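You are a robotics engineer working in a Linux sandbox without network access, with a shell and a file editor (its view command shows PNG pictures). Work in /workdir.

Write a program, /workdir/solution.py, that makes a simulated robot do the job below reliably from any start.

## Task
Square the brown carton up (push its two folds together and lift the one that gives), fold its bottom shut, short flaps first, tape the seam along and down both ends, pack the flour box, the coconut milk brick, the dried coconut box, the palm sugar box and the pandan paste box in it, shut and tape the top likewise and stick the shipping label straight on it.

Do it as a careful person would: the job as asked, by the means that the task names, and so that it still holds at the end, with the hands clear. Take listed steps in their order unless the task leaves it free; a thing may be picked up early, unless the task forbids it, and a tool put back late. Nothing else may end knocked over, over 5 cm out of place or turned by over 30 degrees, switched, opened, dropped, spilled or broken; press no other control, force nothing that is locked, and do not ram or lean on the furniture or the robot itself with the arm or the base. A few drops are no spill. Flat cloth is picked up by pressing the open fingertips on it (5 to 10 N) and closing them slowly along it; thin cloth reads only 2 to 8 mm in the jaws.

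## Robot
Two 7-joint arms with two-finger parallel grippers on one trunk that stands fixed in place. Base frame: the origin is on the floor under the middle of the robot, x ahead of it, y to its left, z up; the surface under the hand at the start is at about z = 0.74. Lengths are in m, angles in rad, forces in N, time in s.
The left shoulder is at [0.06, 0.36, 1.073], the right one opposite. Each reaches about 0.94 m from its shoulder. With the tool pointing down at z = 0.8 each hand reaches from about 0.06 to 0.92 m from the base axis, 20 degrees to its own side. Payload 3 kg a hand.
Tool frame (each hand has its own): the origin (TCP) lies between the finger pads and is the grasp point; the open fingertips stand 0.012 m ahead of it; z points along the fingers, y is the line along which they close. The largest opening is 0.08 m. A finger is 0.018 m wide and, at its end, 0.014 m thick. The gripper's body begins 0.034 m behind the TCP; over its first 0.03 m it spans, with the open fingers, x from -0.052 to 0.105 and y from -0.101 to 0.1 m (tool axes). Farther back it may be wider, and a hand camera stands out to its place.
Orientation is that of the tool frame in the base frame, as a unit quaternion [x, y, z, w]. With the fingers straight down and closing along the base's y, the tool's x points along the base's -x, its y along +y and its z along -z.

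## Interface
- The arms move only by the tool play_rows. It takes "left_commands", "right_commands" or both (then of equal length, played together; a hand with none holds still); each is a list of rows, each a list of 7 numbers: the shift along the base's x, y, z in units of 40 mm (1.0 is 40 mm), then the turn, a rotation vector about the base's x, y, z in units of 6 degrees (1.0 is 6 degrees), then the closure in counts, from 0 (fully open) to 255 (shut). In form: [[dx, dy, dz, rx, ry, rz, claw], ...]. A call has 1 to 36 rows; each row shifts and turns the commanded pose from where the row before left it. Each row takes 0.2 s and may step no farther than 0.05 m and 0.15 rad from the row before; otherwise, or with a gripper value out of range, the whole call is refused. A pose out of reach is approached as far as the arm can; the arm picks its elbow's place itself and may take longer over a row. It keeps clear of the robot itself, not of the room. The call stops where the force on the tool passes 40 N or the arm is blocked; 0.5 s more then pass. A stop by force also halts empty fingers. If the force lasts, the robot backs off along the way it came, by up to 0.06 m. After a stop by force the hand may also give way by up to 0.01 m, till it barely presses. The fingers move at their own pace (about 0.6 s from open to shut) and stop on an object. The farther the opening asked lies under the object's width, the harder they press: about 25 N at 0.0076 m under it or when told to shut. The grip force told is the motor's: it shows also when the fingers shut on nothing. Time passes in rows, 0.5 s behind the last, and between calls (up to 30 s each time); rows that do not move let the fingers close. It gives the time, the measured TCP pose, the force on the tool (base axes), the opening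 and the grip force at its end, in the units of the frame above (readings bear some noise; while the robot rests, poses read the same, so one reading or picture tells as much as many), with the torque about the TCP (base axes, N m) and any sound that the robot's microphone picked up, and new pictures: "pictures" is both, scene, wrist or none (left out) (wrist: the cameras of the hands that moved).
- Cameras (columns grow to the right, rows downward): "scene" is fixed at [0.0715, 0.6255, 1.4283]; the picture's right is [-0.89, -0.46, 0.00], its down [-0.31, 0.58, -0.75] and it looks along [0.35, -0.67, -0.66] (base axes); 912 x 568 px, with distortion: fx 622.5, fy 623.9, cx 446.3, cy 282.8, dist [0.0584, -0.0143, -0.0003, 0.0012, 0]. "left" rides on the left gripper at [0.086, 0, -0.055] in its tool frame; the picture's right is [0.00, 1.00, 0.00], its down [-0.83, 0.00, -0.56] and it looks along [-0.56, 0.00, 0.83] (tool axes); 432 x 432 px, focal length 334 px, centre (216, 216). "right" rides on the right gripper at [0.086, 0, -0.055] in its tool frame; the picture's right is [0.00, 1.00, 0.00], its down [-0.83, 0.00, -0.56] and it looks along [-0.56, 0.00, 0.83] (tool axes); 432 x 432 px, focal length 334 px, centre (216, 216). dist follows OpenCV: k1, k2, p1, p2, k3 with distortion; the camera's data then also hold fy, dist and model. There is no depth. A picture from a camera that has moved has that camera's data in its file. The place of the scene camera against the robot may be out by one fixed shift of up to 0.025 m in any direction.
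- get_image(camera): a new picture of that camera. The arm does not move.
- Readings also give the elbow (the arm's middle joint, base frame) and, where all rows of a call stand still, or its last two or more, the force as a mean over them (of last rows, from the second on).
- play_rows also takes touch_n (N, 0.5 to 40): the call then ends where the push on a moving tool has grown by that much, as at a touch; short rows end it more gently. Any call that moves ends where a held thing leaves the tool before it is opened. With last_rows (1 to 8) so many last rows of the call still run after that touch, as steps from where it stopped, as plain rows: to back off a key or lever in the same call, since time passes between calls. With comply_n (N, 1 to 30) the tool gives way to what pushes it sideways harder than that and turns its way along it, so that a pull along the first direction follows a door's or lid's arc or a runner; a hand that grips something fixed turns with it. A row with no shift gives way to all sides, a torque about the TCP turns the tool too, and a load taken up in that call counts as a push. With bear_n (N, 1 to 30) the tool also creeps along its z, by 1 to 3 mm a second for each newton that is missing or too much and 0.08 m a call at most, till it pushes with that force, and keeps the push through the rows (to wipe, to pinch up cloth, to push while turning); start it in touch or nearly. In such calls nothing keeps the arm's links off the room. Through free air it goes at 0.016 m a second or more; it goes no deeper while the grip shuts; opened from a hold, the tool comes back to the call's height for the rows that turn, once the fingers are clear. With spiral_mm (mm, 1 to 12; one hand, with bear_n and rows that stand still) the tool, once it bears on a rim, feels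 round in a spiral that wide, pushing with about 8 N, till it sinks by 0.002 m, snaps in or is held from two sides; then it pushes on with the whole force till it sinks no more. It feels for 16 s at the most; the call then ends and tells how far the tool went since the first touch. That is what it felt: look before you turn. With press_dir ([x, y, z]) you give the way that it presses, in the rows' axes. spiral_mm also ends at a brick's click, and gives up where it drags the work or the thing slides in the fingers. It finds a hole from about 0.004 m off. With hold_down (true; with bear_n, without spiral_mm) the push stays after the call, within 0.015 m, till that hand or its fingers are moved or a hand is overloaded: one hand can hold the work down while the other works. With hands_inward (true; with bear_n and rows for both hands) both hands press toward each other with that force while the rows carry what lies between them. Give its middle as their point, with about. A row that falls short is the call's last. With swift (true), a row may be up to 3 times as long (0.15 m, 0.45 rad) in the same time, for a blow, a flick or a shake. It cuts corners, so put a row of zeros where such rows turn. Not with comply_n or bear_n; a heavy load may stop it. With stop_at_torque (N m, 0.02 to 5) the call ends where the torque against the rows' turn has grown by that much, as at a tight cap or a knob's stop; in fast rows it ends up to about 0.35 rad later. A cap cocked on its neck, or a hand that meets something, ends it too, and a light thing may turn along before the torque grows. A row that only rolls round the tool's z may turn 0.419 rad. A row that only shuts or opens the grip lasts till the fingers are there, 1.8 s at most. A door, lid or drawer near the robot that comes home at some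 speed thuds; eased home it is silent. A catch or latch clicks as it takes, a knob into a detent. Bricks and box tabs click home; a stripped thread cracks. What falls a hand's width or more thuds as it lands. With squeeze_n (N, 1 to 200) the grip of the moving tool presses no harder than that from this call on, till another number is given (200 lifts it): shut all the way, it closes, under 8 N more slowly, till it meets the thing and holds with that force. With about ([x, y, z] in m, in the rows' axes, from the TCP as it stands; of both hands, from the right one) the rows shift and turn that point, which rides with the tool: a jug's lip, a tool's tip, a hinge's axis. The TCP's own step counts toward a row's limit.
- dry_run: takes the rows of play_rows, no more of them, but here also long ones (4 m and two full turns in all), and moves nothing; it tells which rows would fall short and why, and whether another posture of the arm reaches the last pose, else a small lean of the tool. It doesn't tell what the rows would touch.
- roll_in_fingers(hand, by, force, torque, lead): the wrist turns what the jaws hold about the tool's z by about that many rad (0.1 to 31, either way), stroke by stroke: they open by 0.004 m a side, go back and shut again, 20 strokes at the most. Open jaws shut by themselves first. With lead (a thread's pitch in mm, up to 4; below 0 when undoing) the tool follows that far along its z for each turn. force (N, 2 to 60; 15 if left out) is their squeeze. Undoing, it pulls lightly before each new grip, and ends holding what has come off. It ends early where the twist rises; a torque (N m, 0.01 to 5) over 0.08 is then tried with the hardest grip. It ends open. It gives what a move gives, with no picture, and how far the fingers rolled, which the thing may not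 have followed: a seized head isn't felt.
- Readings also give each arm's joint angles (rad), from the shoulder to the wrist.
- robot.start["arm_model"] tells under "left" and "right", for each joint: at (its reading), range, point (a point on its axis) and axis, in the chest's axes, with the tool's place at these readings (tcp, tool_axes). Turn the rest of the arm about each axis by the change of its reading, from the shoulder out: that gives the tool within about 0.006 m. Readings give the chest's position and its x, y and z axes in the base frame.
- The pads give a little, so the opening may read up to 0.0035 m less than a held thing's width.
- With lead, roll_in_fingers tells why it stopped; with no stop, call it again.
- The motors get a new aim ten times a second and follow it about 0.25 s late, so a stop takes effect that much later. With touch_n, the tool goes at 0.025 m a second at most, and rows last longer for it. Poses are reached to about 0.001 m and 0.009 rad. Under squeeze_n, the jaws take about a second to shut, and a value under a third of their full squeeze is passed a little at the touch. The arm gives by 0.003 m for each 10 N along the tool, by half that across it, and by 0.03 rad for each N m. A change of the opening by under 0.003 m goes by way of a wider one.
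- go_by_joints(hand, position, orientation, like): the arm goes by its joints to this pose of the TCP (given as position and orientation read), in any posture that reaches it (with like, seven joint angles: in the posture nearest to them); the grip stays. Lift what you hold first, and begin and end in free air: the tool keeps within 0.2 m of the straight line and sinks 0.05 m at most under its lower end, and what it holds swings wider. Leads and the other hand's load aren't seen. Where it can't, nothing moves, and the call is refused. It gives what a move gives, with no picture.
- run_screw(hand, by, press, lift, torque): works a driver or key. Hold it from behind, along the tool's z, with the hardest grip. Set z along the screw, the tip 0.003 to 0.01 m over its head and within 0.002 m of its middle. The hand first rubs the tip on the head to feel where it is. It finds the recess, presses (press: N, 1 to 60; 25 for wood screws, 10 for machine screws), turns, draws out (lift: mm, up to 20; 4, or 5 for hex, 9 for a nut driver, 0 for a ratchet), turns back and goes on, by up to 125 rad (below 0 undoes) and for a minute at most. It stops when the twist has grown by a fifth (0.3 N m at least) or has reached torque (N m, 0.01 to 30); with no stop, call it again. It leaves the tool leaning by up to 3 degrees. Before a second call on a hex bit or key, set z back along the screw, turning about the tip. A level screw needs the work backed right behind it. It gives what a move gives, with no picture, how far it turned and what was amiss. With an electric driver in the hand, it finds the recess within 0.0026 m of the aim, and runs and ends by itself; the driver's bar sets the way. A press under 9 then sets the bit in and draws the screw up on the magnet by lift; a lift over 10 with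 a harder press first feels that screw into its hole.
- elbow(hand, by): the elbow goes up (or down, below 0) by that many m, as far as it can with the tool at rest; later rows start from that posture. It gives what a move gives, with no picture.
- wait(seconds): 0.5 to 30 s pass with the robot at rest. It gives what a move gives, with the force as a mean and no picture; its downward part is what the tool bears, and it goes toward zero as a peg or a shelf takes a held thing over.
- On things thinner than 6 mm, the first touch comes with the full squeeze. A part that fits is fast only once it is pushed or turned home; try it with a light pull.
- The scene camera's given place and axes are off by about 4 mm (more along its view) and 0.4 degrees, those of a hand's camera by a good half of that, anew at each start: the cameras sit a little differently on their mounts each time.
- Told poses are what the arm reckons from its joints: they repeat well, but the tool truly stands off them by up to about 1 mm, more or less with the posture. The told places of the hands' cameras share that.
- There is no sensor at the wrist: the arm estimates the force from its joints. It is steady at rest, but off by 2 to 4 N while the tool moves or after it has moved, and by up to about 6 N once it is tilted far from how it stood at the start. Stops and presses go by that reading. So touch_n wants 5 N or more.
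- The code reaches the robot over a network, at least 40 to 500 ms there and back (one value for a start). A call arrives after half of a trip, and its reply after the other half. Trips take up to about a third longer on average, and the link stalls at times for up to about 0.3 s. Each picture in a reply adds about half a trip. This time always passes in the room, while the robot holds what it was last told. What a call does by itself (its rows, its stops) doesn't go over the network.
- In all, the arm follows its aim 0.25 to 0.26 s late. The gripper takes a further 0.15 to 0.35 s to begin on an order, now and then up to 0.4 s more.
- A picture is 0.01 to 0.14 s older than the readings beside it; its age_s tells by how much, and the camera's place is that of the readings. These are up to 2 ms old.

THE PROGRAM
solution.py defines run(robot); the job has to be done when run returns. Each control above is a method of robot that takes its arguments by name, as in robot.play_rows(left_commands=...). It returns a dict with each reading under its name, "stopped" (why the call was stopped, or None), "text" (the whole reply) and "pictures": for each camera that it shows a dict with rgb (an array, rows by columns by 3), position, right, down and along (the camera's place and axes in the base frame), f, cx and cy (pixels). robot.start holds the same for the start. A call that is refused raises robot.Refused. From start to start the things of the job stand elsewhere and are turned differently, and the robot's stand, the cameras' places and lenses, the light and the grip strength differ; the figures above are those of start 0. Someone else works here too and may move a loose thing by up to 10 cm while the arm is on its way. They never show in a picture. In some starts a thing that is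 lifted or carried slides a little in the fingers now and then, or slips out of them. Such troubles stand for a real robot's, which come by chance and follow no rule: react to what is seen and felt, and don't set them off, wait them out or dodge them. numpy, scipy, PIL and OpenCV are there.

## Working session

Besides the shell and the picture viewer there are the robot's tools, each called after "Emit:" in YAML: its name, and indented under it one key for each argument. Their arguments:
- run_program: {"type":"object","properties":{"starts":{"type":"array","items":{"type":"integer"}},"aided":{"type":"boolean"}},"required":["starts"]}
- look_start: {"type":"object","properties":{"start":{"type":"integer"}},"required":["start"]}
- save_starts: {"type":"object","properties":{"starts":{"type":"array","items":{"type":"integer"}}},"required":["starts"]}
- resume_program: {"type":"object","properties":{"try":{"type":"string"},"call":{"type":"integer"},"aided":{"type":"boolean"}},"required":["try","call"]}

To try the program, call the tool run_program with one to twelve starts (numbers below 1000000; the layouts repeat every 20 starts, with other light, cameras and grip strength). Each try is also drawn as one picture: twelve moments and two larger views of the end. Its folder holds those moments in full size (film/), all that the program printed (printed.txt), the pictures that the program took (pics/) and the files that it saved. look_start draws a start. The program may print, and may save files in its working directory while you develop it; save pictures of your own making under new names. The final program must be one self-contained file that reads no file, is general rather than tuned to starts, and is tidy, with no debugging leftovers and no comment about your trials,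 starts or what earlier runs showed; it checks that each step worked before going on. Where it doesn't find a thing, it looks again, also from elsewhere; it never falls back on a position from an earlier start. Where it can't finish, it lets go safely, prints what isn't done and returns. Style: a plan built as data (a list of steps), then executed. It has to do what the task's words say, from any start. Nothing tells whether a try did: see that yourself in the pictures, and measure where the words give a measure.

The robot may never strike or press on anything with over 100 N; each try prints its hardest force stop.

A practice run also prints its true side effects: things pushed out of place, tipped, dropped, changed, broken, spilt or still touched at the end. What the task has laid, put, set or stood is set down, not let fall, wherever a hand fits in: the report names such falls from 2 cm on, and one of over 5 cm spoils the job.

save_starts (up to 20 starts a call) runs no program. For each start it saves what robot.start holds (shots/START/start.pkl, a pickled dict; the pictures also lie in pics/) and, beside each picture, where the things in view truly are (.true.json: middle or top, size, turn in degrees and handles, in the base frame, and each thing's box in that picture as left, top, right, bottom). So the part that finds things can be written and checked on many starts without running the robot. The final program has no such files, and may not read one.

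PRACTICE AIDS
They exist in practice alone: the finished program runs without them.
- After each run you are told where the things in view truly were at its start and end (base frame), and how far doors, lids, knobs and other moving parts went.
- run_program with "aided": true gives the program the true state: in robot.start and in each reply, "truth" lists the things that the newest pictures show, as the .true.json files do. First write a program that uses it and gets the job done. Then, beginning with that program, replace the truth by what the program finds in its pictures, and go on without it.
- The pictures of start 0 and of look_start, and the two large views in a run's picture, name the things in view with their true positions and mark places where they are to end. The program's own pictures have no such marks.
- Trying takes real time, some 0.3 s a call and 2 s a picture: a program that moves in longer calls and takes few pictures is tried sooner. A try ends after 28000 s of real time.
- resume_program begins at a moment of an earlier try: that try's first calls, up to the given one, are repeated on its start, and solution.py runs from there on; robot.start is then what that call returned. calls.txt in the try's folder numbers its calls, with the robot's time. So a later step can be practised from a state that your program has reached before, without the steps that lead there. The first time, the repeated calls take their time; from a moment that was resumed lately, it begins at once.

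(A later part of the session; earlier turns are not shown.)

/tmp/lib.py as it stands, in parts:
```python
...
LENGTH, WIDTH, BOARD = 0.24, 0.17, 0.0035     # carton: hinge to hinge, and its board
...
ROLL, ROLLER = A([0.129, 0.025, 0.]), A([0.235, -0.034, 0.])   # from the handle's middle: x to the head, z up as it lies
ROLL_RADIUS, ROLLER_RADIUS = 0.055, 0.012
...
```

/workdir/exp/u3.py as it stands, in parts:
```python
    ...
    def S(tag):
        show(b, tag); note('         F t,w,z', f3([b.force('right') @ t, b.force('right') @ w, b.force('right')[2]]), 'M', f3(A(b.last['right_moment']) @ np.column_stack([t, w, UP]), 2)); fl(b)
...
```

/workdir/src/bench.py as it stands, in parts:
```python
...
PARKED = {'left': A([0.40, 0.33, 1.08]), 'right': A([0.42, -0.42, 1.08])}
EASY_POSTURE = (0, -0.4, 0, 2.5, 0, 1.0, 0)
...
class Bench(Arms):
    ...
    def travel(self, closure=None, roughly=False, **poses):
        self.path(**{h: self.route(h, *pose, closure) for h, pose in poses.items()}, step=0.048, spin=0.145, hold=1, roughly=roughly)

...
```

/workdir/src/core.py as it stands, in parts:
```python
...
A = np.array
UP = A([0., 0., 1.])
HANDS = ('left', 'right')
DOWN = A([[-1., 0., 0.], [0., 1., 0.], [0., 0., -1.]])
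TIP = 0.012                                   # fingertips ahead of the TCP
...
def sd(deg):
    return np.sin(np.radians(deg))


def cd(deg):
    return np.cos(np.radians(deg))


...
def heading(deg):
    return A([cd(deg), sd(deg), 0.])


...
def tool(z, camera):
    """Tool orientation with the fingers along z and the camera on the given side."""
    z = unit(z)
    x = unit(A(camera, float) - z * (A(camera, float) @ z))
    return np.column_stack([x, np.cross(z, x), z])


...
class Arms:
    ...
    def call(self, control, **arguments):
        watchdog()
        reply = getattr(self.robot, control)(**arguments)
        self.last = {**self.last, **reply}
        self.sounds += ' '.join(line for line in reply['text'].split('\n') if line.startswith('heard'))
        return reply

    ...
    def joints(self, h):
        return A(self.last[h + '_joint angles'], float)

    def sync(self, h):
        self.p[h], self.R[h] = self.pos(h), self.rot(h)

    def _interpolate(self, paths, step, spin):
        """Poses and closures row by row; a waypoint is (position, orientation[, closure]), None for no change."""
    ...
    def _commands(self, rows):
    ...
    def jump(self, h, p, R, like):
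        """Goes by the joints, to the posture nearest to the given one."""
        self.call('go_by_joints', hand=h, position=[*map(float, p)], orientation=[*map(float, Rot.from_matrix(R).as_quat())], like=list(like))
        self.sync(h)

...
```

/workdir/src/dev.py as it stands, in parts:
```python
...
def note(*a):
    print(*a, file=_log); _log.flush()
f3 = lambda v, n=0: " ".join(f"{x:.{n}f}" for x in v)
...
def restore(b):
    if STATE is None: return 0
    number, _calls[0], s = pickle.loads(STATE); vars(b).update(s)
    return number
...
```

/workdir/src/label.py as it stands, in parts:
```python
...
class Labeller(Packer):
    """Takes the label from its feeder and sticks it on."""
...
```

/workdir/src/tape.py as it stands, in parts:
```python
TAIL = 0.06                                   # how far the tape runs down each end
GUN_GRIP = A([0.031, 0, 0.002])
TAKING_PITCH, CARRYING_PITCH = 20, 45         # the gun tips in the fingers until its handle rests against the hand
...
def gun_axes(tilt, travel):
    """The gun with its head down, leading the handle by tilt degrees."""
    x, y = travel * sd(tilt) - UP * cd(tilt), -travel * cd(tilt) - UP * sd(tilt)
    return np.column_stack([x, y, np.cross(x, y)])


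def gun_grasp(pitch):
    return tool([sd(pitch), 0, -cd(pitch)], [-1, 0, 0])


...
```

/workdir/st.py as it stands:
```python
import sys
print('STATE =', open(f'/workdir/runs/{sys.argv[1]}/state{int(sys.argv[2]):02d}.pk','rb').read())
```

```bash
cd /workdir; cat src/vision.py; cat lg3 lg2 mk.sh; ls -la /tmp/st.py; ls runs | tail -8
```

```text
def blur(image, sigma):
    return cv2.GaussianBlur(image, (0, 0), sigma)


def ramp(x, zero, one):
    return np.clip((x - zero) / (one - zero), 0, 1)


class View:
    """A hand camera's picture as maps of edge direction and of colour, taken relative to the table's brown."""

    def __init__(self, picture, offsets, fingers_open=True):
        """offsets: what the open fingers have shown so far of how this camera sits on its mount."""
        self.f, self.centre = picture['f'], A([picture['cx'], picture['cy']]) - 0.5
        rgb = np.asarray(picture['rgb'], np.float32) + 4
        self.clear = np.ones(rgb.shape[:2], np.float32)
        self.clear[295:, :112] = self.clear[295:, 320:] = 0          # the open fingers
        log = np.log(blur(rgb, 1.0))
        light, red, yellow = log.mean(2), log[..., 0] - log[..., 1], log[..., 1] - log[..., 2]
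        cos = sin = energy = 0
        for channel in (light, blur(1.5 * red, 0.8), blur(1.5 * yellow, 0.8)):
            dx, dy = (cv2.Sobel(channel, -1, *order, scale=0.125) for order in ((1, 0), (0, 1)))
            cos, sin, energy = cos + dx * dx - dy * dy, sin + 2 * dx * dy, energy + dx * dx + dy * dy
        self.edges = np.dstack([cos, sin]) * (0.5 / (blur(energy, 3) + 0.012 ** 2))[..., None]
        self.edges -= blur(self.edges, 5)
        self.eye, self.axes = CAM_AT, CAM_AXES.T
        if fingers_open and len(offsets) < 7:
            offsets.append(self.axes @ self.finger_offset())
        self.axes = A([picture[k] for k in ('right', 'down', 'along')], float)
        self.eye = A(picture['position']) - np.median(offsets, axis=0) @ self.axes
        self.edges *= self.clear[..., None]
        brown = (red > 0.1) & (red < 0.6) & (yellow > 0.15) & (yellow < 0.6) & (light > 3.4)
        if brown.sum() < 500:
            brown[:] = True
        grain, tint = light - blur(light, 2.5), red + yellow - blur(red + yellow, 2.5)
        printed = ramp(blur(np.abs(grain), 3), 0.02, 0.05)
        blue_print = ramp(blur(grain * tint, 4) / (blur(grain * grain, 4) + 0.001), 0.03, 0.15)
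        light, red, yellow = (blur(m - np.median(m[brown]), 1.0) for m in (light, red, yellow))
        grey = ramp(red, -0.12, -0.2) * ramp(yellow, -0.16, -0.26)
        wood = ramp(np.hypot(red, yellow), 0.2, 0.1)
        scarlet = ramp(red, 0.08, 0.25) * ramp(yellow, 0.15, 0.02)
        self.colours = {
            'flour box': ramp(yellow, 0.2, 0.4) * ramp(red, 0.1, 0.02),
            'coconut milk brick': ramp(np.hypot(red - 0.03, yellow + 0.03), 0.25, 0.15) * printed * ramp(blur(light, 3), -0.3, 0),
            'dried coconut box': grey * ramp(blur(light, 2), -0.5, -0.2) * (0.4 * printed + 0.6 * blue_print),
            'palm sugar box': ramp(blur(scarlet, 2), 0.1, 0.5) * printed,
            'pandan paste box': ramp(blur(ramp(red, -0.35, -0.5) * ramp(yellow, -0.25, -0.12), 2), 0.1, 0.5) * printed,
            'label': grey * ramp(light, -0.1, 0.25), 'feeder': grey * ramp(light, -0.1, -0.4),
            'red': scarlet * (1 - printed), 'orange': ramp(red, 0.05, 0.15) * ramp(yellow, 0.1, 0.25), 'brown': 1 - grey, 'wood': wood}

    def finger_offset(self):
        """How far the open finger pads seem displaced, which shows how the camera sits on its mount."""
        pads, offset = Shape(0.001), np.zeros(3)
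        for y in (-0.0502, 0.0502):
            corners = [[0.0082, y * 0.84, 0.0108], [0.0082, y, 0.0108], [0.0082, y, -0.0033], [-0.0111, y, -0.0033], [-0.0111, y * 0.84, -0.0033]]
            for p, q in zip(corners, corners[1:]):
                pads.line(p, q)
        for step, n in ((0.001, 8), (0.0003, 4), (0.0001, 3)):
            shifts = offset + np.stack(np.meshgrid(*[np.arange(-n, n + 1) * step] * 3), -1).reshape(-1, 3)
            offset = shifts[likeness([self], pads, np.zeros(4), shifts, [0], step / 0.0005).argmax()]
        return offset

    def project(self, points):
        local = (points - self.eye) @ self.axes.T
        return self.centre + self.f * local[..., :2] / np.maximum(local[..., 2:], 0.01)

    def read(self, image, origins, points):
        """The image's values where the points fall, one row for each origin; zero outside the picture."""
        x, y, depth = (np.add.outer(o, p) for o, p in zip(np.float32(self.axes @ (origins - self.eye).T), np.float32(self.axes @ points.T)))
        scale = float(self.f) / np.maximum(depth, 0.01)
        return cv2.remap(image, x * scale + float(self.centre[0]), y * scale + float(self.centre[1]), cv2.INTER_LINEAR)


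class Shape:
    """What a thing looks like in its own frame: edges, panels that may hide them, and patches of colour."""

    def __init__(self, spacing):
        self.spacing, self.points, self.directions, self.panels, self.patches = spacing, np.zeros((0, 3)), np.zeros((0, 3)), [], []

    def line(self, p, q):
        p, q = A(p, float), A(q, float)
        n = max(1, round(np.linalg.norm(q - p) / self.spacing))
        self.points = np.vstack([self.points, p + np.outer((np.arange(n) + 0.5) / n, q - p)])
        self.directions = np.vstack([self.directions, np.tile(unit(q - p), (n, 1))])

    def outline(self, corners):
        for p, q in zip(corners, [*corners[1:], corners[0]]):
            self.line(p, q)

    def panel(self, corner, e1, e2, sides='0123'):
        self.panels.append((corner, np.linalg.inv(np.column_stack([e1, e2, unit(np.cross(e1, e2))]))))
        corners = [corner, corner + e1, corner + e1 + e2, corner + e2]
        for k in map(int, sides):
            self.line(corners[k], corners[(k + 1) % 4])

    def block(self, centre, size):
        x, y, z = np.diag(size)
        low = A(centre) - A(size) / 2
        self.panel(low + z, x, y)
        for corner, along in ((low, x), (low + x, y), (low + x + y, -x), (low + y, -y)):
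            self.panel(corner, along, z, '01')

    def patch(self, colour, points, weight):
        self.patches.append((colour, A(points, float), weight))

    def in_sight(self, eye):
        rays = self.points - eye
        seen, lengths = np.ones(len(rays), bool), np.linalg.norm(rays, axis=1)
        for corner, back in self.panels:
            start, step = back @ (eye - corner), rays @ back.T
            k = -start[2] / np.where(np.abs(step[:, 2]) < 1e-9, 1e-9, step[:, 2])
            hit = start[:2] + k[:, None] * step[:, :2]
            seen &= ~((k > 0) & ((1 - k) * lengths > 0.005) & (np.abs(hit - 0.5) < 0.5).all(1))
        return seen


def ring(centre, radius, n=16):
    return [A(centre) + radius * heading(360 * k / n) for k in range(n)]


def rectangle(centre, length, width):
    return [A(centre) + A([x * length, y * width, 0]) / 2 for x, y in ((-1, -1), (1, -1), (1, 1), (-1, 1))]


def spread(centre, length, width, rim=False):
    """Points over a level rectangle, or along its rim."""
    xs, ys = (np.linspace(-1, 1, max(2, round(side / 0.012) + 1)) for side in (length, width))
    return [A(centre) + A([x * length, y * width, 0]) / 2 for x in xs for y in ys if not rim or max(abs(x), abs(y)) == 1]


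def likeness(views, shape, place, shifts, yaws, soften):
    """How well the shape matches the views at place (x, y, z, yaw), for each further yaw and shift."""
    scores = np.zeros((len(yaws), len(shifts)))
    for view in views:
        edges = blur(view.edges, soften) * soften if soften > 1 else view.edges
        colours = [blur(view.colours[colour] * view.clear, soften) for colour, _, _ in shape.patches]
        judged = np.inf
        for row, yaw in zip(scores, yaws):
            if abs(yaw - judged) > 5:
                judged, seen = yaw, shape.in_sight((view.eye - place[:3]) @ turn(UP, place[3] + yaw))
            R, at = turn(UP, place[3] + yaw), place[:3] + shifts
            points = shape.points[seen] @ R.T
            run = view.project(points + place[:3] + shape.directions[seen] @ R.T * 0.001) - view.project(points + place[:3])
            twice = 2 * np.arctan2(run[:, 1], run[:, 0])
            weights = -np.column_stack([np.cos(twice), np.sin(twice)]) / len(points)
            row += np.einsum('ij,j', view.read(edges, at, points).reshape(len(shifts), -1), np.float32(weights.ravel()))
            for image, (_, spots, weight) in zip(colours, shape.patches):
                row += weight * view.read(image, at, spots @ R.T).mean(1)
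    return scores / len(views)


def fit(views, shape, place, reach, swing, step=0.005, starts=3):
    """The best place within reach (m) and swing (degrees) of the given one, and its score."""
    arm = np.linalg.norm(shape.points[:, :2], axis=1).max()

    def search(place, reach, swing, step):
        offsets = np.arange(-round(reach / step), round(reach / step) + 1) * step
        shifts = A([(x, y, 0) for x in offsets for y in offsets])
        yaws = np.linspace(-swing, swing, 2 * round(math.radians(swing) * arm / step / 1.5) + 1)
        scores = likeness(views, shape, place, shifts, yaws, max(step / 0.002, 0.5))
        return place + np.column_stack([shifts, yaws[scores.argmax(0)]]), scores.max(0)

    (rough, merit), results = search(A(place, float), reach, swing, step), []
    for _ in range(starts):
        place = rough[merit.argmax()]
        merit[np.linalg.norm(rough[:, :2] - place[:2], axis=1) < 1.5 * step] = -1
        for fine in (step / 2.5, step / 6, 0.0004):
            places, scores = search(place, 3 * fine, min(swing, math.degrees(4.5 * fine / arm)), fine)
            place = places[scores.argmax()]
        results.append((place, scores.max()))
    return max(results, key=lambda r: r[1])


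def table_edge(views, xs, ys, side):
    """Where among xs the brown of the table ends, toward the robot (side -1) or away from it (+1)."""
    shape = Shape(0.01)
    shape.line([0, ys[0], 0], [0, ys[1], 0])
    for x, weight in ((-0.012, 1), (0.012, -1)):
        shape.patch('brown', [[x * side, y, 0] for y in np.arange(*ys, 0.01)], weight)
    xs = np.arange(*xs, 0.002)
    return xs[likeness(views, shape, A([0, 0, TABLE, 0]), xs[:, None] * [1, 0, 0], [0], 1).argmax()]


def box_shape(name, size):
    length, width, height = size
    shape = Shape(0.004)
    shape.block(UP * height / 2, size)
    shape.patch(name, spread(UP * height, length - 0.008, width - 0.008), 0.6)
    shape.patch(name, spread(UP * height / 2, length + 0.03, width + 0.03, rim=True), -0.4)
    return shape


def label_shape():
    """x runs from the label's free end into its feeder."""
    shape, top = Shape(0.004), UP * FEEDER[2]
    shape.outline(rectangle(top, *LABEL))
    shape.patch('label', spread(top, LABEL[0] - 0.01, LABEL[1] - 0.01), 0.4)
    shape.patch('feeder', [top + A([x, y, 0]) for x in (-0.01, 0.015, 0.04, 0.068) for y in (-0.048, 0.048)] + [top + A([0.068, 0, 0])], 0.6)
    return shape


def gun_shape():
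    shape, handle, roll = Shape(0.005), A([0.0025, 0, GUN_LEVEL + 0.008]), ROLL + UP * 0.056
    shape.outline(rectangle(handle, 0.125, 0.022))
    shape.outline(ring(roll, ROLL_RADIUS, 60))
    shape.outline(ring(roll, 0.037, 44))
    shape.outline(ring(ROLLER + UP * 0.056, ROLLER_RADIUS, 14))
    shape.patch('red', spread(handle, 0.11, 0.008) + ring(roll, 0.025), 0.6)
    shape.patch('orange', ring(roll, 0.046), 0.4)
    return shape


def carton_shape(roll=90, shear=90, flaps=((0, 0), (0, 0))):
    """x runs along its length. roll: 90 top up, -90 bottom up, 0 on its side with the top toward +y.
    flaps: how far the (short, long) flaps of the bottom and of the top are folded."""
    shape, R = Shape(0.006), turn([1, 0, 0], roll)
    base, side, high = A([LENGTH, 0, 0]), WIDTH * A([cd(shear), 0, sd(shear)]), A([0, 1., 0])
    stand = STAND[roll] if shear == 90 else BOARD
    origin = -base / 2 - side / 2 * (shear == 90)
    for corner, run, long in ((origin, base, 1), (origin + base, side, 0), (origin + base + side, -base, 1), (origin + side, -side, 0)):
        along = unit(run)
        inward, rim = np.cross(along, high), (SHORT_RIM, RIM)[long]
        corner = corner - inward * BOARD / 2
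        panels = [(corner - high * RIM, run, high * 2 * RIM, '13')]
        for end, angles in zip((-1, 1), flaps):
            if long or angles[1] < 80:
                out = high * end * cd(angles[long]) + inward * sd(angles[long])
                panels.append((corner + high * end * rim + along * 0.002, run - along * 0.004, out * FLAP, '123' if angles[long] < 20 else '0123'))
        for p, e1, e2, sides in panels:
            shape.panel(R @ p + UP * stand, R @ e1, R @ e2, sides)
    return shape
cat /workdir/runs/$1/log.txt | sed 's/|L[^|]*|R/R/; s/  */ /g; s/F t,w,z//; s/ F [-0-9]* [-0-9]* [-0-9]* w/ w/; s/z 136 up -1.00//; s/ [lr]B=[0-9.]*//g' | tr '\n' ' ' | sed 's/ \[/\n[/g' | cut -c1-150
#!/bin/bash
# lg2 run regex [tail]
for d in $(ls -dv /workdir/runs/$1_start*); do echo "== ${d##*/}"; grep -E "${2:-.}" $d/log.txt | sed 's/; the commanded pose.*//; s/ (the readings are from after the stop)//' | cut -c1-${4:-170} | tail -${3:-12}; grep -A3 Traceback $d/printed.txt | head -0; tail -4 $d/printed.txt | grep -E "Error|line [0-9]"; done
#!/bin/bash
cd /workdir; (cat src/core.py src/dev.py $(cat src/PARTS); for x in "$@"; do if [ -f "$x" ]; then cat $x; else echo "$x"; fi; done) > solution.py
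-rw-r--r-- 1 agent agent 5729 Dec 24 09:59 /tmp/st.py
056_start64
057_start0
057_start13
057_start4
057_start7
058_start4
059_start4
060_start4
```

```bash
cd /workdir; ./lg3 060_start4 | head -70; grep -l dry_run exp/*.py src/old/* 2>/dev/null; cat bk.py
```

```text
[hold] #79 R 668 -327 1172 w22 j7:0.12   -1 -3 -5 M -0.45 -0.03 -0.05  515 -97 -55.8  bB=89.1 fB=88.7 
[press] #81 R 641 -288 1053 w22   -7 -1 -5 M -0.41 -0.77 0.07  515 -97 -55.8  bB=90.0 fB=89.6 
[up] #82 R 640 -287 1100 w22 rip rip   -6 -3 -5 M -0.38 -0.55 0.02  515 -97 -55.7 z 137 up -1.00 bB=90.0 fB=89.7 
[corner] #83 R 612 -246 1145 w22   -1 -2 -6 M -0.40 -0.01 -0.11  515 -97 -55.9  bB=90.0 fB=89.7 
[landed] #84 R 612 -247 1138 w22 rip   -0 -1 2 M -0.15 0.20 -0.16  515 -97 -55.9  bB=90.1 fB=90.2 
[-0.09] #85 R 601 -230 1138 w22 rip   -2 -3 2 M -0.41 0.33 -0.11  515 -97 -55.9  bB=90.2 fB=90.2 
[-0.05] #86 R 578 -197 1138 w22 rip   -1 -2 1 M -0.42 0.40 -0.11  515 -97 -55.9  bB=90.2 fB=90.2 
[left up] #87 R 578 -197 1138 w22   -1 -2 3 M -0.27 0.43 0.04  515 -97 -55.8  bB=90.2 fB=90.2 rW=89.9 
[0] #88 R 520 -111 1150 w22 rip rip rip   -1 -2 4 M -0.21 0.13 -0.09  515 -97 -55.8  bB=90.2 fB=90.3 rW=89.9 
[0.06] #89 R 456 -17 1146 w22 rip rip   -1 -2 2 M -0.35 -0.49 0.01  515 -97 -55.8  bB=90.2 fB=90.3 rW=89.9 
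[0.11] #90 R 398 68 1128 w22 rip rip rip   -1 -3 -1 M -0.32 -0.26 0.05  515 -97 -55.7 z 137 up -1.00 bB=90.2 fB=90.3 rW=89.9 
[(-0.012, 0.01, -45)] #91 R 373 106 1109 w22   0 -2 -6 M -0.18 0.18 -0.07  516 -98 -55.7  bB=90.2 fB=90.3 rW=89.9 
[(0, 0.01, -56)] #92 R 350 140 1084 w22   -1 -1 -5 M 0.06 0.30 -0.10  516 -98 -55.8  bB=90.2 fB=90.3 
[(0.008, 0.006, -60)] #93 R 340 155 1068 w22   0 -2 -6 M -0.12 0.25 -0.07  516 -98 -55.8  bB=90.2 fB=90.3 
[(0.008, -0.008, -60)] #94 R 340 154 1055 w22   1 -2 -5 M -0.15 0.40 0.08  516 -98 -55.8  bB=90.2 fB=90.3 
[(0, -0.012, -60)] #95 R 345 149 1051 w22   0 -3 -6 M -0.25 0.16 -0.01  516 -98 -55.8  bB=90.2 fB=90.3 
[(-0.004, -0.014, -60)] #96 R 347 145 1049 w22   1 -2 -6 M -0.20 0.22 0.00  518 -100 -55.6  bB=90.2 fB=90.2 
[(-0.004, -0.035, -60)] #97 R 347 145 1028 w22   1 -3 -6 M -0.22 0.33 0.06  518 -100 -55.5  bB=90.2 fB=90.2 rW=89.9 
[(-0.004, -0.06, -60)] #98 R 347 145 1003 w22   1 -2 -6 M -0.33 0.18 -0.04  518 -100 -55.5  bB=90.1 fB=90.2 rW=89.9 
[-48] #99 R 365 120 1034 w22   0 -2 -6 M -0.25 0.26 -0.16  518 -101 -55.6  bB=90.1 fB=90.2 rW=89.9 
[-42] #100 R 374 105 1046 w22   0 -3 -7 M -0.10 0.18 -0.11  518 -101 -55.5  bB=90.1 fB=90.2 rW=89.9 
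[-36] #101 R 384 89 1057 w22   1 -3 -5 M -0.35 0.22 -0.15  518 -102 -55.3  bB=90.1 fB=90.2 rW=89.9 
[-30] #102 R 396 72 1066 w22   1 -3 -5 M -0.37 0.32 -0.02  522 -108 -55.2  bB=90.1 fB=90.2 rW=89.9 
[off] #103 R 372 109 1065 w22   1 -3 -6 M -0.35 0.15 0.05  522 -108 -55.2  bB=90.1 fB=90.2 rW=89.9 
[way] #105 R 580 -498 1199 w22 snap   1 -2 -4 M 0.11 -0.38 -0.12  523 -108 -55.2  bB=90.1 rW=89.9 
[look] #106 R 580 -497 1199 w22   1 -1 -4 M -0.05 -0.29 -0.17  522 -108 -55.2  bB=90.1 fB=90.2 
exp/e2.py
"""batch kinematics for offline reach studies"""
import numpy as np
from kin import M, CH, Rot, A
exec(open('/workdir/src/core.py').read().split('class Arms')[0])
def fkb(h,q):
    m=M[h]; N=len(q); R=np.tile(np.eye(3),(N,1,1)); t=np.zeros((N,3)); P=[]; X=[]
    for i in range(7):
        a=m['axis'][i]; p=m['point'][i]; P.append(R@p+t+CH); X.append(R@a)
        K=A([[0,-a[2],a[1]],[a[2],0,-a[0]],[-a[1],a[0],0]]); d=(q[:,i]-m['at'][i])[:,None,None]
        Ri=np.eye(3)+np.sin(d)*K+(1-np.cos(d))*(K@K)
        t=np.einsum('nij,nj->ni',R,p-Ri@p)+t; R=R@Ri
    return R@m['tcp']+t+CH, R@m['tool_axes'].T, np.stack(P,1), np.stack(X,1)
def ikb(h,p,R,q,it=12,pull=0.25):
    lo,hi=M[h]['range'].T; mid=(lo+hi)/2; half=(hi-lo)/2
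    for k in range(it):
        pp,RR,P,X=fkb(h,q); e=np.c_[p-pp,0.3*Rot.from_matrix(R@RR.transpose(0,2,1)).as_rotvec()]
        J=np.concatenate([np.cross(X,pp[:,None]-P),0.3*X],2).transpose(0,2,1)
        Ji=J.transpose(0,2,1)@np.linalg.inv(J@J.transpose(0,2,1)+1e-4*np.eye(6))
        g=-pull*(np.exp(-(hi-q)/0.3)-np.exp(-(q-lo)/0.3))*(k<it-3)
        dq=(Ji@e[...,None]+(np.eye(7)-Ji@J)@g[...,None])[...,0]
        dq*=np.minimum(1,0.4/(np.abs(dq).max(1)+1e-9))[:,None]; q=np.clip(q+dq,lo,hi)
    return q,np.linalg.norm(e,axis=1),np.minimum(q-lo,hi-q).min(1)
def best(h,poses,N=48,seed=0,top=1):
    lo,hi=M[h]['range'].T; q=np.random.RandomState(seed).uniform(lo,hi,(N,7)); q[0]=M[h]['at']
    q,e,mg=ikb(h,*poses[0],q,it=45); Q=[]; S=np.full(N,9.)
    for p,R in poses:
        q,e,mg=ikb(h,p,R,q,it=8); Q.append(q); S=np.minimum(S,np.where(e>0.003,-e*10,mg))
    o=np.argsort(-S)[:top]; return [(S[i],A(Q)[:,i]) for i in o]
ROLLER=A([0.235,-0.034,0.])
def gun_axes(tilt,travel):
    x,y=travel*sd(tilt)-UP*cd(tilt),-travel*cd(tilt)-UP*sd(tilt); return np.column_stack([x,y,np.cross(x,y)])
def grasp(pitch,cam): return tool([sd(pitch),0,-cd(pitch)],[cam,0,0])
def tape_poses(top,t,Rg,pg=A([.04,0,.004]),b0=20,b1=-52):
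    e=0.1355; st=[(-e,-.055,b0),(-e,0,b0),(-.12,.012,b0*.7),(-.06,.012,b0*.3),(0,.012,0),(.06,.012,b1*.4),(.12,.012,b1*.8),(e,0,b1),(e,-.055,b1)]
    out=[]
    for s,hh,b in st:
        G=gun_axes(b,t); out.append((top+t*s+UP*hh-G@ROLLER+G@pg,G@Rg))
    return out
```

```bash
cd /workdir; cat >> src/dev.py <<'EOF'
def dry(b, left=None, right=None):
    paths = {h: v for h, v in (('left', left), ('right', right)) if v is not None}
    rows = b._interpolate(paths, 9, 9)
    try: return b.call('dry_run', **b._commands(rows))['text']
    except b.robot.Refused as e: return 'REFUSED ' + str(e)
EOF
cat > exp/u4.py <<'EOF'
def run(robot):
    self = b = Labeller(robot); LIMIT[:] = [400, 900]; restore(b)
    for h in HANDS: b.sync(h)
    b.c = {'left': 0, 'right': 255}
    note('L', f3(b.joints('left'), 2), 'R', f3(b.joints('right'), 2))
    b.travel(0, left=(PARKED['left'], DOWN)); note('L', f3(b.joints('left'), 2))
    t0 = b.last['clock']; b.jump('left', PARKED['left'], DOWN, EASY_POSTURE); note('L', f3(b.joints('left'), 2), b.last['clock'] - t0)
    grip, grasp = GUN_GRIP - [0.001, 0, 0], gun_grasp(CARRYING_PITCH)
    end, ride = LENGTH / 2 + BOARD + ROLLER_RADIUS, ROLLER_RADIUS - 0.002
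    first = True
    for ztop in (0.9305, 0.848):
      for yaw in (-55, -66):
        for x in (0.44, 0.50, 0.56):
          for y in (-0.08, -0.14, -0.2):
            top, t, w = A([x, y, ztop]), -heading(yaw), heading(yaw + 90)
            def pose(along, up, tilt):
                G = gun_axes(tilt, t)
                return top + t * along + UP * up + G @ (grip - ROLLER), G @ grasp
            V = tool(-UP, t); hold = top + t * 0.08 + UP * TIP; st = top - t * 0.05 + UP * TIP; away = top + t * 0.1 + w * 0.15 + UP * 0.12
            rows = [((hold + UP * 0.1, V), pose(-end - 0.04, 0.06, 20)), ((hold, V), pose(-end, -TAIL, 20)), ((hold, V), pose(-end, 0.012, 18)), ((hold, V), pose(-0.05, ride, 10)),
                    ((away, V), pose(-0.05, ride, 10)), ((away, V), pose(0, ride, -5)), ((away, V), pose(0.06, ride, -20)), ((away, V), pose(0.11, ride, -35)), ((away, V), pose(end, ride, -54)),
                    ((st + UP * 0.1, V), pose(end, ride, -54)), ((st, V), pose(end, ride, -54)), ((st, V), pose(end, -TAIL, -54)), ((st, V), pose(end, -TAIL, -34)), ((st, V), pose(end + 0.03, -TAIL, -34)),
                    ((away, V), pose(end + 0.03, -TAIL, -34)), ((away, V), pose(end + 0.03, 0.06, -34)), ((away, V), pose(0, 0.08, 0))]
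            text = dry(b, [r[0] for r in rows], [r[1] for r in rows])
            if first: note(text); first = False
            note(ztop, yaw, x, y, '|', text.replace('\n', ' ')[:420])
EOF
./mk.sh /tmp/st.py exp/u4.py
```

```text
(no output)
```

Emit:
resume_program:
  try: "057_start4"
  call: 88
  aided: true

```text
start 4: the program ran to its end; ended at 346 s after 38 calls; force stops 0; side effects: kit gun is still touched; picture: runs/061_start4/film.png
truly, at the start (base frame, m): brown carton middle [0.518, -0.103, 0.742], turned -90.0 degrees; flour box middle [0.556, 0.106, 0.76], turned 20.0 degrees; brown carton inside top [0.473, -0.103, 0.828], turned -90.0 degrees; coconut milk brick middle [0.492, 0.274, 0.758], turned -14.0 degrees; dried coconut box middle [0.75, 0.028, 0.759], turned -112.0 degrees; palm sugar box middle [0.741, -0.165, 0.757], turned 2.0 degrees; pandan paste box middle [0.663, 0.21, 0.757], turned -151.0 degrees; shipping label middle [0.79, 0.185, 0.815], turned -59.0 degrees; wooden pusher middle [0.603, 0.325, 0.781], turned -90.0 degrees; brown carton back top flap middle [0.612, -0.273, 0.752], turned to 0.0 degrees (shut 90.0, open 0.0); brown carton front top flap middle [0.612, -0.103, 0.742], turned to 0.0 degrees (shut 90.0, open 0.0); brown carton back wall middle [0.518, -0.273, 0.752], turned to 178.0 degrees (shut 90.0, open 0.0); brown carton left top flap middle [0.608, -0.068, 0.749], turned to 0.0 degrees (shut 90.0, open 0.0); crank handle middle [0.49, 0.376, 0.753], turned 0.0 degrees; carton leaflet middle [0.932, -0.185, 0.873], turned -90.0 degrees; brown carton left wall middle [0.518, -0.068, 0.749], turned to 2.0 degrees (shut 90.0, open 0.0)
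truly, at the end (base frame, m): brown carton middle [0.443, -0.146, 0.876], turned -56.0 degrees; flour box middle [0.556, 0.106, 0.76], turned 20.0 degrees; brown carton inside top [0.514, -0.097, 0.921], turned -56.0 degrees; coconut milk brick middle [0.492, 0.274, 0.758], turned -14.0 degrees; dried coconut box middle [0.75, 0.028, 0.759], turned -112.0 degrees; palm sugar box middle [0.741, -0.165, 0.757], turned 2.0 degrees; pandan paste box middle [0.663, 0.21, 0.757], turned -151.0 degrees; shipping label middle [0.79, 0.185, 0.815], turned -59.0 degrees; red tape gun middle [0.595, -0.447, 1.16], turned 65.0 degrees; crank handle middle [0.49, 0.376, 0.753], turned 0.0 degrees; wooden pusher middle [0.603, 0.325, 0.781], turned -90.0 degrees; brown carton left wall middle [0.446, 0.003, 0.876], turned to 89.9 degrees (shut 90.0, open 0.0); brown carton left bottom flap middle [0.47, -0.032, 0.925], turned to 87.2 degrees (shut 90.0, open 0.0); pinned roller middle [0.544, 0.57, 0.763], turned -180.0 degrees; brown carton right bottom flap middle [0.559, -0.162, 0.925], turned to 87.2 degrees (shut 90.0, open 0.0); brown carton left top flap middle [0.446, 0.003, 0.787], turned to -0.0 degrees (shut 90.0, open 0.0)
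truly, parts that move: brown carton back top flap turns from 90 (shut) to 0 (open) degrees: 0 at the start, 0 to 0 on the way, 0 at the end; brown carton front top flap turns from 90 (shut) to 0 (open) degrees: 0 at the start, 0 to 0 on the way, 0 at the end; brown carton back wall turns from 90 (shut) to 0 (open) degrees: 178 at the start, 90.1 to 178 on the way, 90.1 at the end; brown carton left top flap turns from 90 (shut) to 0 (open) degrees: 0 at the start, 0 to 0 on the way, -0 at the end; brown carton left wall turns from 90 (shut) to 0 (open) degrees: 2 at the start, 2 to 89.9 on the way, 89.9 at the end; brown carton left bottom flap turns from 90 (shut) to 0 (open) degrees: 87.2 at the start, 87.2 to 87.2 on the way, 87.2 at the end; brown carton back bottom flap turns from 90 (shut) to 0 (open) degrees: 48.8 at the start, 48.8 to 48.8 on the way, 48.8 at the end; brown carton front bottom flap turns from 90 (shut) to 0 (open) degrees: 48.4 at the start, 48.4 to 48.4 on the way, 48.4 at the end
```

```bash
cd /workdir; head -c 2500 runs/061_start4/log.txt; echo; echo ......; tail -n +8 runs/061_start4/log.txt | cut -c1-260 | tail -36
```

```text
L -1.61 0.20 2.40 2.06 -0.14 1.24 -0.11 R 0.35 -0.46 -0.61 2.38 0.33 0.49 -2.19
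L -2.30 0.84 2.49 2.64 -0.49 1.27 0.52
L 0.04 -0.66 0.05 2.67 0.03 1.14 0.07 5.599999999999966
left hand would fall short: row 10, 11, 12, 13, 14 (row 10: the arm would meet the other arm; short by 0.161 m and 0.0 rad; another posture of the arm reaches the last pose)
right hand would fall short: row 7, 8, 9, 10, 17 (row 7: the arm would meet the other arm; short by 0.048 m and 0.105 rad; another posture of the arm reaches the last pose)
0.9305 -55 0.44 -0.08 | left hand would fall short: row 10, 11, 12, 13, 14 (row 10: the arm would meet the other arm; short by 0.161 m and 0.0 rad; another posture of the arm reaches the last pose) right hand would fall short: row 7, 8, 9, 10, 17 (row 7: the arm would meet the other arm; short by 0.048 m and 0.105 rad; another posture of the arm reaches the last pose)
0.9305 -55 0.44 -0.14 | left hand would fall short: row 10, 11, 12, 13, 14, 15 (row 10: the arm would meet the other arm; short by 0.16 m and 0.0 rad; another posture of the arm reaches the last pose) right hand would fall short: row 7, 8, 9, 10, 17 (row 7: the arm would meet the other arm; short by 0.036 m and 0.087 rad; another posture of the arm reaches the last pose)
0.9305 -55 0.44 -0.2 | left hand would fall short: row 10 (row 10: the arm would meet the other arm; short by 0.186 m and 0.0 rad; another posture of the arm reaches the last pose) right hand would fall short: row 7, 8, 9, 10, 17 (row 7: the arm would meet the other arm; short by 0.023 m and 0.052 rad; another posture of the arm reaches the last pose)
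0.9305 -55 0.5 -0.08 | left hand would fall short: row 10, 11, 12, 13, 14 (row 10: the arm would meet the other arm; short by 0.161 m and 0.0 rad; another posture of the arm reaches the last pose) right hand would fall short: row 7, 8, 9, 10, 16, 17 (row 7: the arm would meet the other arm; short by 0.049 m and 0.105 rad; another posture of the arm reaches the last pose)
0.9305 -55 0.5 -0.14 | left hand would fall short: row 10, 11, 12, 13, 14, 15 (row 10: the arm would meet the other arm; short by 0.161 m and 0.0 rad; another posture of the arm reaches the last pose) right hand would fall short: row 7, 8, 9, 10, 17 (row 7: the arm would meet the other arm; short by 0.038 m and 0.087 rad; another posture of the arm reaches the last pose)
0.9305 -55 0.5 -0.2 | left hand would fall short: row 10 (row 10: the arm would meet the other arm; short by 0.18 m and 0.0 rad; an
......
0.9305 -55 0.44 -0.2 | left hand would fall short: row 10 (row 10: the arm would meet the other arm; short by 0.186 m and 0.0 rad; another posture of the arm reaches the last pose) right hand would fall short: row 7, 8, 9, 10, 17 (row 7: the arm would meet the
0.9305 -55 0.5 -0.08 | left hand would fall short: row 10, 11, 12, 13, 14 (row 10: the arm would meet the other arm; short by 0.161 m and 0.0 rad; another posture of the arm reaches the last pose) right hand would fall short: row 7, 8, 9, 10, 16, 17 (row 7: th
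0.9305 -55 0.5 -0.14 | left hand would fall short: row 10, 11, 12, 13, 14, 15 (row 10: the arm would meet the other arm; short by 0.161 m and 0.0 rad; another posture of the arm reaches the last pose) right hand would fall short: row 7, 8, 9, 10, 17 (row 7: th
0.9305 -55 0.5 -0.2 | left hand would fall short: row 10 (row 10: the arm would meet the other arm; short by 0.18 m and 0.0 rad; another posture of the arm reaches the last pose) right hand would fall short: row 7, 8, 9, 10, 13, 16, 17 (row 7: the arm would me
0.9305 -55 0.56 -0.08 | left hand would fall short: row 10 (row 10: the arm would meet the other arm; short by 0.161 m and 0.0 rad; another posture of the arm reaches the last pose) right hand would fall short: row 7, 8, 9, 10, 17 (row 7: the arm would meet th
0.9305 -55 0.56 -0.14 | left hand would fall short: row 10, 11, 12, 13, 14, 15 (row 10: the arm would meet the other arm; short by 0.161 m and 0.0 rad; another posture of the arm reaches the last pose) right hand would fall short: row 7, 8, 9, 10, 13, 14, 16, 
0.9305 -55 0.56 -0.2 | left hand would fall short: row 10, 11, 12, 13 (row 10: the arm would meet the other arm; short by 0.188 m and 0.0 rad; another posture of the arm reaches the last pose) right hand would fall short: row 7, 8, 9, 10, 13, 16, 17 (row 7: th
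0.9305 -66 0.44 -0.08 | left hand would fall short: row 10, 11, 12, 13, 14 (row 10: the arm would meet the other arm; short by 0.16 m and 0.0 rad; another posture of the arm reaches the last pose) right hand would fall short: row 7, 8, 9, 10, 12, 17 (row 7: th
0.9305 -66 0.44 -0.14 | left hand would fall short: row 10, 11, 12, 13, 14, 15 (row 10: the arm would meet the other arm; short by 0.16 m and 0.0 rad; another posture of the arm reaches the last pose) right hand would fall short: row 7, 8, 9, 10, 16, 17 (row 7
0.9305 -66 0.44 -0.2 | left hand would fall short: row 10, 11 (row 10: the arm would meet the other arm; short by 0.18 m and 0.0 rad; another posture of the arm reaches the last pose) right hand would fall short: row 7, 8, 9, 10, 17 (row 7: the arm would meet 
0.9305 -66 0.5 -0.08 | left hand would fall short: row 10, 11, 12, 13, 14, 15 (row 10: the arm would meet the other arm; short by 0.16 m and 0.0 rad; another posture of the arm reaches the last pose) right hand would fall short: row 7, 8, 9, 10, 12, 16, 17 (ro
0.9305 -66 0.5 -0.14 | left hand would fall short: row 10, 11, 12, 13, 14, 15 (row 10: the arm would meet the other arm; short by 0.16 m and 0.0 rad; another posture of the arm reaches the last pose) right hand would fall short: row 7, 8, 9, 10, 13, 16, 17 (ro
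0.9305 -66 0.5 -0.2 | left hand would fall short: row 10, 11, 12 (row 10: the arm would meet the other arm; short by 0.191 m and 0.0 rad; another posture of the arm reaches the last pose) right hand would fall short: row 7, 8, 9, 10, 13, 14, 15, 16, 17 (row 7:
0.9305 -66 0.56 -0.08 | left hand would fall short: row 10, 11, 12, 13, 14, 15 (row 10: the arm would meet the other arm; short by 0.16 m and 0.0 rad; another posture of the arm reaches the last pose) right hand would fall short: row 7, 8, 9, 10, 13, 14, 15, 1
0.9305 -66 0.56 -0.14 | left hand would fall short: row 10, 11, 12, 13, 14, 15 (row 10: joint 1 at its end (1 is at the shoulder); short by 0.18 m and 0.0 rad; another posture of the arm reaches the last pose) right hand would fall short: row 7, 8, 9, 10, 13, 
0.9305 -66 0.56 -0.2 | left hand would fall short: row 10 (row 10: the arm would meet the other arm; short by 0.203 m and 0.0 rad; another posture of the arm reaches the last pose) right hand would fall short: row 7, 8, 9, 10, 13, 16, 17 (row 7: the arm would 
0.848 -55 0.44 -0.08 | left hand would fall short: row 10 (row 10: the arm would meet the other arm; short by 0.161 m and 0.0 rad; another posture of the arm reaches the last pose) right hand would fall short: row 7, 8, 9, 10, 17 (row 7: the arm would meet the
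0.848 -55 0.44 -0.14 | left hand would fall short: row 10, 11, 12, 13, 14, 15 (row 10: joint 1 at its end (1 is at the shoulder); short by 0.08 m and 0.0 rad; another posture of the arm reaches the last pose) right hand would fall short: row 7, 8, 9, 10, 17 (r
0.848 -55 0.44 -0.2 | left hand would fall short: row 10 (row 10: the arm would meet the other arm; short by 0.18 m and 0.0 rad; another posture of the arm reaches the last pose) right hand would fall short: row 7, 8, 9, 10, 17 (row 7: the arm would meet the o
0.848 -55 0.5 -0.08 | left hand would fall short: row 10 (row 10: the arm would meet the other arm; short by 0.161 m and 0.0 rad; another posture of the arm reaches the last pose) right hand would fall short: row 7, 8, 9, 10, 17 (row 7: the arm would meet the 
0.848 -55 0.5 -0.14 | left hand would fall short: row 10, 11, 12, 13, 14, 15 (row 10: the arm would meet the other arm; short by 0.161 m and 0.0 rad; another posture of the arm reaches the last pose) right hand would fall short: row 7, 8, 9, 10, 17 (row 7: the
0.848 -55 0.5 -0.2 | left hand would fall short: row 10 (row 10: the arm would meet the other arm; short by 0.179 m and 0.0 rad; another posture of the arm reaches the last pose) right hand would fall short: row 7, 8, 9, 10, 17 (row 7: the arm would meet the o
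0.848 -55 0.56 -0.08 | left hand would fall short: row 10 (row 10: the arm would meet the other arm; short by 0.161 m and 0.0 rad; another posture of the arm reaches the last pose) right hand would fall short: row 7, 8, 9, 10, 17 (row 7: the arm would meet the
0.848 -55 0.56 -0.14 | left hand would fall short: row 10, 11, 12, 13, 14, 15 (row 10: the arm would meet the other arm; short by 0.161 m and 0.0 rad; another posture of the arm reaches the last pose) right hand would fall short: row 7, 8, 9, 10, 17 (row 7: th
0.848 -55 0.56 -0.2 | left hand would fall short: row 10, 11, 12 (row 10: the arm would meet the other arm; short by 0.188 m and 0.0 rad; another posture of the arm reaches the last pose) right hand would fall short: row 7, 8, 9, 10, 13, 14, 15, 17 (row 7: the
0.848 -66 0.44 -0.08 | left hand would fall short: row 10 (row 10: the arm would meet the other arm; short by 0.16 m and 0.0 rad; another posture of the arm reaches the last pose) right hand would fall short: row 7, 8, 9, 10, 17 (row 7: the arm would meet the 
0.848 -66 0.44 -0.14 | left hand would fall short: row 10 (row 10: the arm would meet the other arm; short by 0.16 m and 0.0 rad; another posture of the arm reaches the last pose) right hand would fall short: row 7, 8, 9, 10, 17 (row 7: the arm would meet the 
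0.848 -66 0.44 -0.2 | left hand would fall short: row 10 (row 10: the arm would meet the other arm; short by 0.18 m and 0.0 rad; another posture of the arm reaches the last pose) right hand would fall short: row 7, 8, 9, 10, 17 (row 7: the arm would meet the o
0.848 -66 0.5 -0.08 | left hand would fall short: row 10 (row 10: the arm would meet the other arm; short by 0.16 m and 0.0 rad; another posture of the arm reaches the last pose) right hand would fall short: row 7, 8, 9, 10, 17 (row 7: the arm would meet the o
0.848 -66 0.5 -0.14 | left hand would fall short: row 10, 11, 12, 13, 14, 15 (row 10: the arm would meet the other arm; short by 0.16 m and 0.0 rad; another posture of the arm reaches the last pose) right hand would fall short: row 7, 8, 9, 10, 17 (row 7: the 
0.848 -66 0.5 -0.2 | left hand would fall short: row 10 (row 10: the arm would meet the other arm; short by 0.203 m and 0.0 rad; another posture of the arm reaches the last pose) right hand would fall short: row 7, 8, 9, 10, 13, 17 (row 7: the arm would meet t
0.848 -66 0.56 -0.08 | left hand would fall short: row 10, 11, 12, 13, 14, 15 (row 10: the arm would meet the other arm; short by 0.16 m and 0.0 rad; another posture of the arm reaches the last pose) right hand would fall short: row 7, 8, 9, 10, 17 (row 7: the
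0.848 -66 0.56 -0.14 | left hand would fall short: row 10, 11, 12, 13, 14, 15 (row 10: the arm would meet the other arm; short by 0.186 m and 0.0 rad; another posture of the arm reaches the last pose) right hand would fall short: row 7, 8, 9, 10, 13, 16, 17 (r
0.848 -66 0.56 -0.2 | left hand would fall short: row 10 (row 10: the arm would meet the other arm; short by 0.203 m and 0.0 rad; another posture of the arm reaches the last pose) right hand would fall short: row 7, 8, 9, 10, 13, 14, 16, 17 (row 7: the arm wou
```

```bash
cd /workdir; cat >> src/dev.py <<'EOF'
def brief(text):
    out = ''
    for h, rows, why, by in re.findall(r'(left|right) hand would fall short: row ([\d, ]+) \(row \d+: ([^;]*); short by ([\d.]+) m', text):
        out += f" {h[0].upper()}{rows.replace(' ', '')}:{'meet' if 'meet' in why else why[:8]}{float(by)*1000:.0f}"
    return out or (' ok' if 'REFUSED' not in text else text[:100])
EOF
cat > exp/u4.py <<'EOF'
def run(robot):
    self = b = Labeller(robot); LIMIT[:] = [400, 900]; restore(b)
    for h in HANDS: b.sync(h)
    b.c = {'left': 0, 'right': 255}
    b.travel(0, left=(PARKED['left'], DOWN)); b.jump('left', PARKED['left'], DOWN, EASY_POSTURE)
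    grip, grasp = GUN_GRIP - [0.001, 0, 0], gun_grasp(CARRYING_PITCH)
    end, ride = LENGTH / 2 + BOARD + ROLLER_RADIUS, ROLLER_RADIUS - 0.002
    for ztop in (0.9305, 0.848):
      for yaw in (-55, -47, -40):
        for x, y in ((.44, -.10), (.44, -.17), (.52, -.10), (.52, -.17), (.58, -.14)):
          line = ''
          for cand in 'ADE' if ztop > .9 else 'D':
            top, t, w = A([x, y, ztop]), -heading(yaw), heading(yaw + 90)
            def pose(along, up, tilt):
                G = gun_axes(tilt, t)
                return top + t * along + UP * up + G @ (grip - ROLLER), G @ grasp
            V = tool(-UP, t); hold = top + t * 0.08 + UP * TIP
            if cand == 'A': S = tool(-w * sd(25) - UP * cd(25), w + t * 0.5); st = top + w * 0.055 - t * 0.02
            if cand == 'D': d = heading(80); S = tool(-d * sd(40) - UP * cd(40), d); st = top + w * 0.06 + t * 0.03
            if cand == 'E': d = heading(65); S = tool(-d * sd(55) - UP * cd(55), UP); S = tool(S[:, 2], -UP); st = top + w * 0.07 + t * 0.05
            st = st - S[:, 2] * TIP
            away = (A([x + 0.05, y + 0.42, 1.08]), S)
            rows = [((hold + UP * 0.1, V), pose(-end - 0.04, 0.06, 20)), ((hold, V), pose(-end, -TAIL, 20)), ((hold, V), pose(-end, 0.012, 18)), ((hold, V), pose(-0.05, ride, 10)),
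                    (away, pose(-0.05, ride, 10)), (away, pose(0, ride, -5)), (away, pose(0.06, ride, -20)), (away, pose(0.11, ride, -35)), (away, pose(end, ride, -55)),
                    ((st + UP * 0.05 + w * 0.03, S), pose(end, ride, -55)), ((st, S), pose(end, ride, -55)), ((st, S), pose(end, -TAIL, -55)), ((st, S), pose(end, -TAIL, -36)), ((st, S), pose(end + 0.03, -TAIL, -36)),
                    (away, pose(end + 0.03, -TAIL, -36)), (away, pose(end + 0.02, 0.04, -36)), (away, pose(0, 0.06, 0))]
            line += f' | {cand}' + brief(dry(b, [r[0] for r in rows], [r[1] for r in rows]))
          note(ztop, yaw, x, y, line)
EOF
./mk.sh /tmp/st.py exp/u4.py
```

```text
(no output)
```

Emit:
resume_program:
  try: "057_start4"
  call: 88
  aided: false

```text
start 4: the program ran to its end; ended at 356 s after 62 calls; force stops 0; side effects: kit gun is still touched; picture: runs/062_start4/film.png
truly, at the start (base frame, m): brown carton middle [0.518, -0.103, 0.742], turned -90.0 degrees; flour box middle [0.556, 0.106, 0.76], turned 20.0 degrees; brown carton inside top [0.473, -0.103, 0.828], turned -90.0 degrees; coconut milk brick middle [0.492, 0.274, 0.758], turned -14.0 degrees; dried coconut box middle [0.75, 0.028, 0.759], turned -112.0 degrees; palm sugar box middle [0.741, -0.165, 0.757], turned 2.0 degrees; pandan paste box middle [0.663, 0.21, 0.757], turned -151.0 degrees; shipping label middle [0.79, 0.185, 0.815], turned -59.0 degrees; wooden pusher middle [0.603, 0.325, 0.781], turned -90.0 degrees; brown carton back top flap middle [0.612, -0.273, 0.752], turned to 0.0 degrees (shut 90.0, open 0.0); brown carton front top flap middle [0.612, -0.103, 0.742], turned to 0.0 degrees (shut 90.0, open 0.0); brown carton back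 wall middle [0.518, -0.273, 0.752], turned to 178.0 degrees (shut 90.0, open 0.0); brown carton left top flap middle [0.608, -0.068, 0.749], turned to 0.0 degrees (shut 90.0, open 0.0); crank handle middle [0.49, 0.376, 0.753], turned 0.0 degrees; carton leaflet middle [0.932, -0.185, 0.873], turned -90.0 degrees; brown carton left wall middle [0.518, -0.068, 0.749], turned to 2.0 degrees (shut 90.0, open 0.0)
truly, at the end (base frame, m): brown carton middle [0.443, -0.146, 0.876], turned -56.0 degrees; flour box middle [0.556, 0.106, 0.76], turned 20.0 degrees; brown carton inside top [0.514, -0.097, 0.921], turned -56.0 degrees; coconut milk brick middle [0.492, 0.274, 0.758], turned -14.0 degrees; dried coconut box middle [0.75, 0.028, 0.759], turned -112.0 degrees; palm sugar box middle [0.741, -0.165, 0.757], turned 2.0 degrees; pandan paste box middle [0.663, 0.21, 0.757], turned -151.0 degrees; shipping label middle [0.79, 0.185, 0.815], turned -59.0 degrees; red tape gun middle [0.595, -0.447, 1.16], turned 65.0 degrees; crank handle middle [0.49, 0.376, 0.753], turned 0.0 degrees; wooden pusher middle [0.603, 0.325, 0.781], turned -90.0 degrees; brown carton left wall middle [0.446, 0.003, 0.876], turned to 89.9 degrees (shut 90.0, open 0.0); brown carton left bottom flap middle [0.47, -0.032, 0.925], turned to 87.2 degrees (shut 90.0, open 0.0); pinned roller middle [0.544, 0.57, 0.763], turned -180.0 degrees; brown carton right bottom flap middle [0.559, -0.162, 0.925], turned to 87.2 degrees (shut 90.0, open 0.0); brown carton left top flap middle [0.446, 0.003, 0.787], turned to -0.0 degrees (shut 90.0, open 0.0)
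truly, parts that move: brown carton back top flap turns from 90 (shut) to 0 (open) degrees: 0 at the start, 0 to 0 on the way, 0 at the end; brown carton front top flap turns from 90 (shut) to 0 (open) degrees: 0 at the start, 0 to 0 on the way, 0 at the end; brown carton back wall turns from 90 (shut) to 0 (open) degrees: 178 at the start, 90.1 to 178 on the way, 90.1 at the end; brown carton left top flap turns from 90 (shut) to 0 (open) degrees: 0 at the start, 0 to 0 on the way, -0 at the end; brown carton left wall turns from 90 (shut) to 0 (open) degrees: 2 at the start, 2 to 89.9 on the way, 89.9 at the end; brown carton left bottom flap turns from 90 (shut) to 0 (open) degrees: 87.2 at the start, 87.2 to 87.2 on the way, 87.2 at the end; brown carton back bottom flap turns from 90 (shut) to 0 (open) degrees: 48.8 at the start, 48.8 to 48.8 on the way, 48.8 at the end; brown carton front bottom flap turns from 90 (shut) to 0 (open) degrees: 48.4 at the start, 48.4 to 48.4 on the way, 48.4 at the end
```

```bash
cd /workdir; cut -c1-250 runs/062_start4/log.txt
```

```text
0.9305 -55 0.44 -0.1  | A ok | D ok | E ok
0.9305 -55 0.44 -0.17  | A ok | D ok | E ok
0.9305 -55 0.52 -0.1  | A ok | D ok | E ok
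0.9305 -55 0.52 -0.17  | A ok | D ok | E ok
0.9305 -55 0.58 -0.14  | A L10,11:meet23 R12:meet47 | D ok | E ok
0.9305 -47 0.44 -0.1  | A ok | D ok | E ok
0.9305 -47 0.44 -0.17  | A ok | D ok | E ok
0.9305 -47 0.52 -0.1  | A ok | D ok | E ok
0.9305 -47 0.52 -0.17  | A ok | D ok | E ok
0.9305 -47 0.58 -0.14  | A ok | D ok | E ok
0.9305 -40 0.44 -0.1  | A ok | D ok | E ok
0.9305 -40 0.44 -0.17  | A ok | D ok | E ok
0.9305 -40 0.52 -0.1  | A ok | D ok | E ok
0.9305 -40 0.52 -0.17  | A ok | D ok | E ok
0.9305 -40 0.58 -0.14  | A ok | D ok | E ok
0.848 -55 0.44 -0.1  | D ok
0.848 -55 0.44 -0.17  | D ok
0.848 -55 0.52 -0.1  | D ok
0.848 -55 0.52 -0.17  | D ok
0.848 -55 0.58 -0.14  | D ok
0.848 -47 0.44 -0.1  | D ok
0.848 -47 0.44 -0.17  | D ok
0.848 -47 0.52 -0.1  | D ok
0.848 -47 0.52 -0.17  | D ok
0.848 -47 0.58 -0.14  | D ok
0.848 -40 0.44 -0.1  | D ok
0.848 -40 0.44 -0.17  | D ok
0.848 -40 0.52 -0.1  | D ok
0.848 -40 0.52 -0.17  | D ok
0.848 -40 0.58 -0.14  | D ok
```

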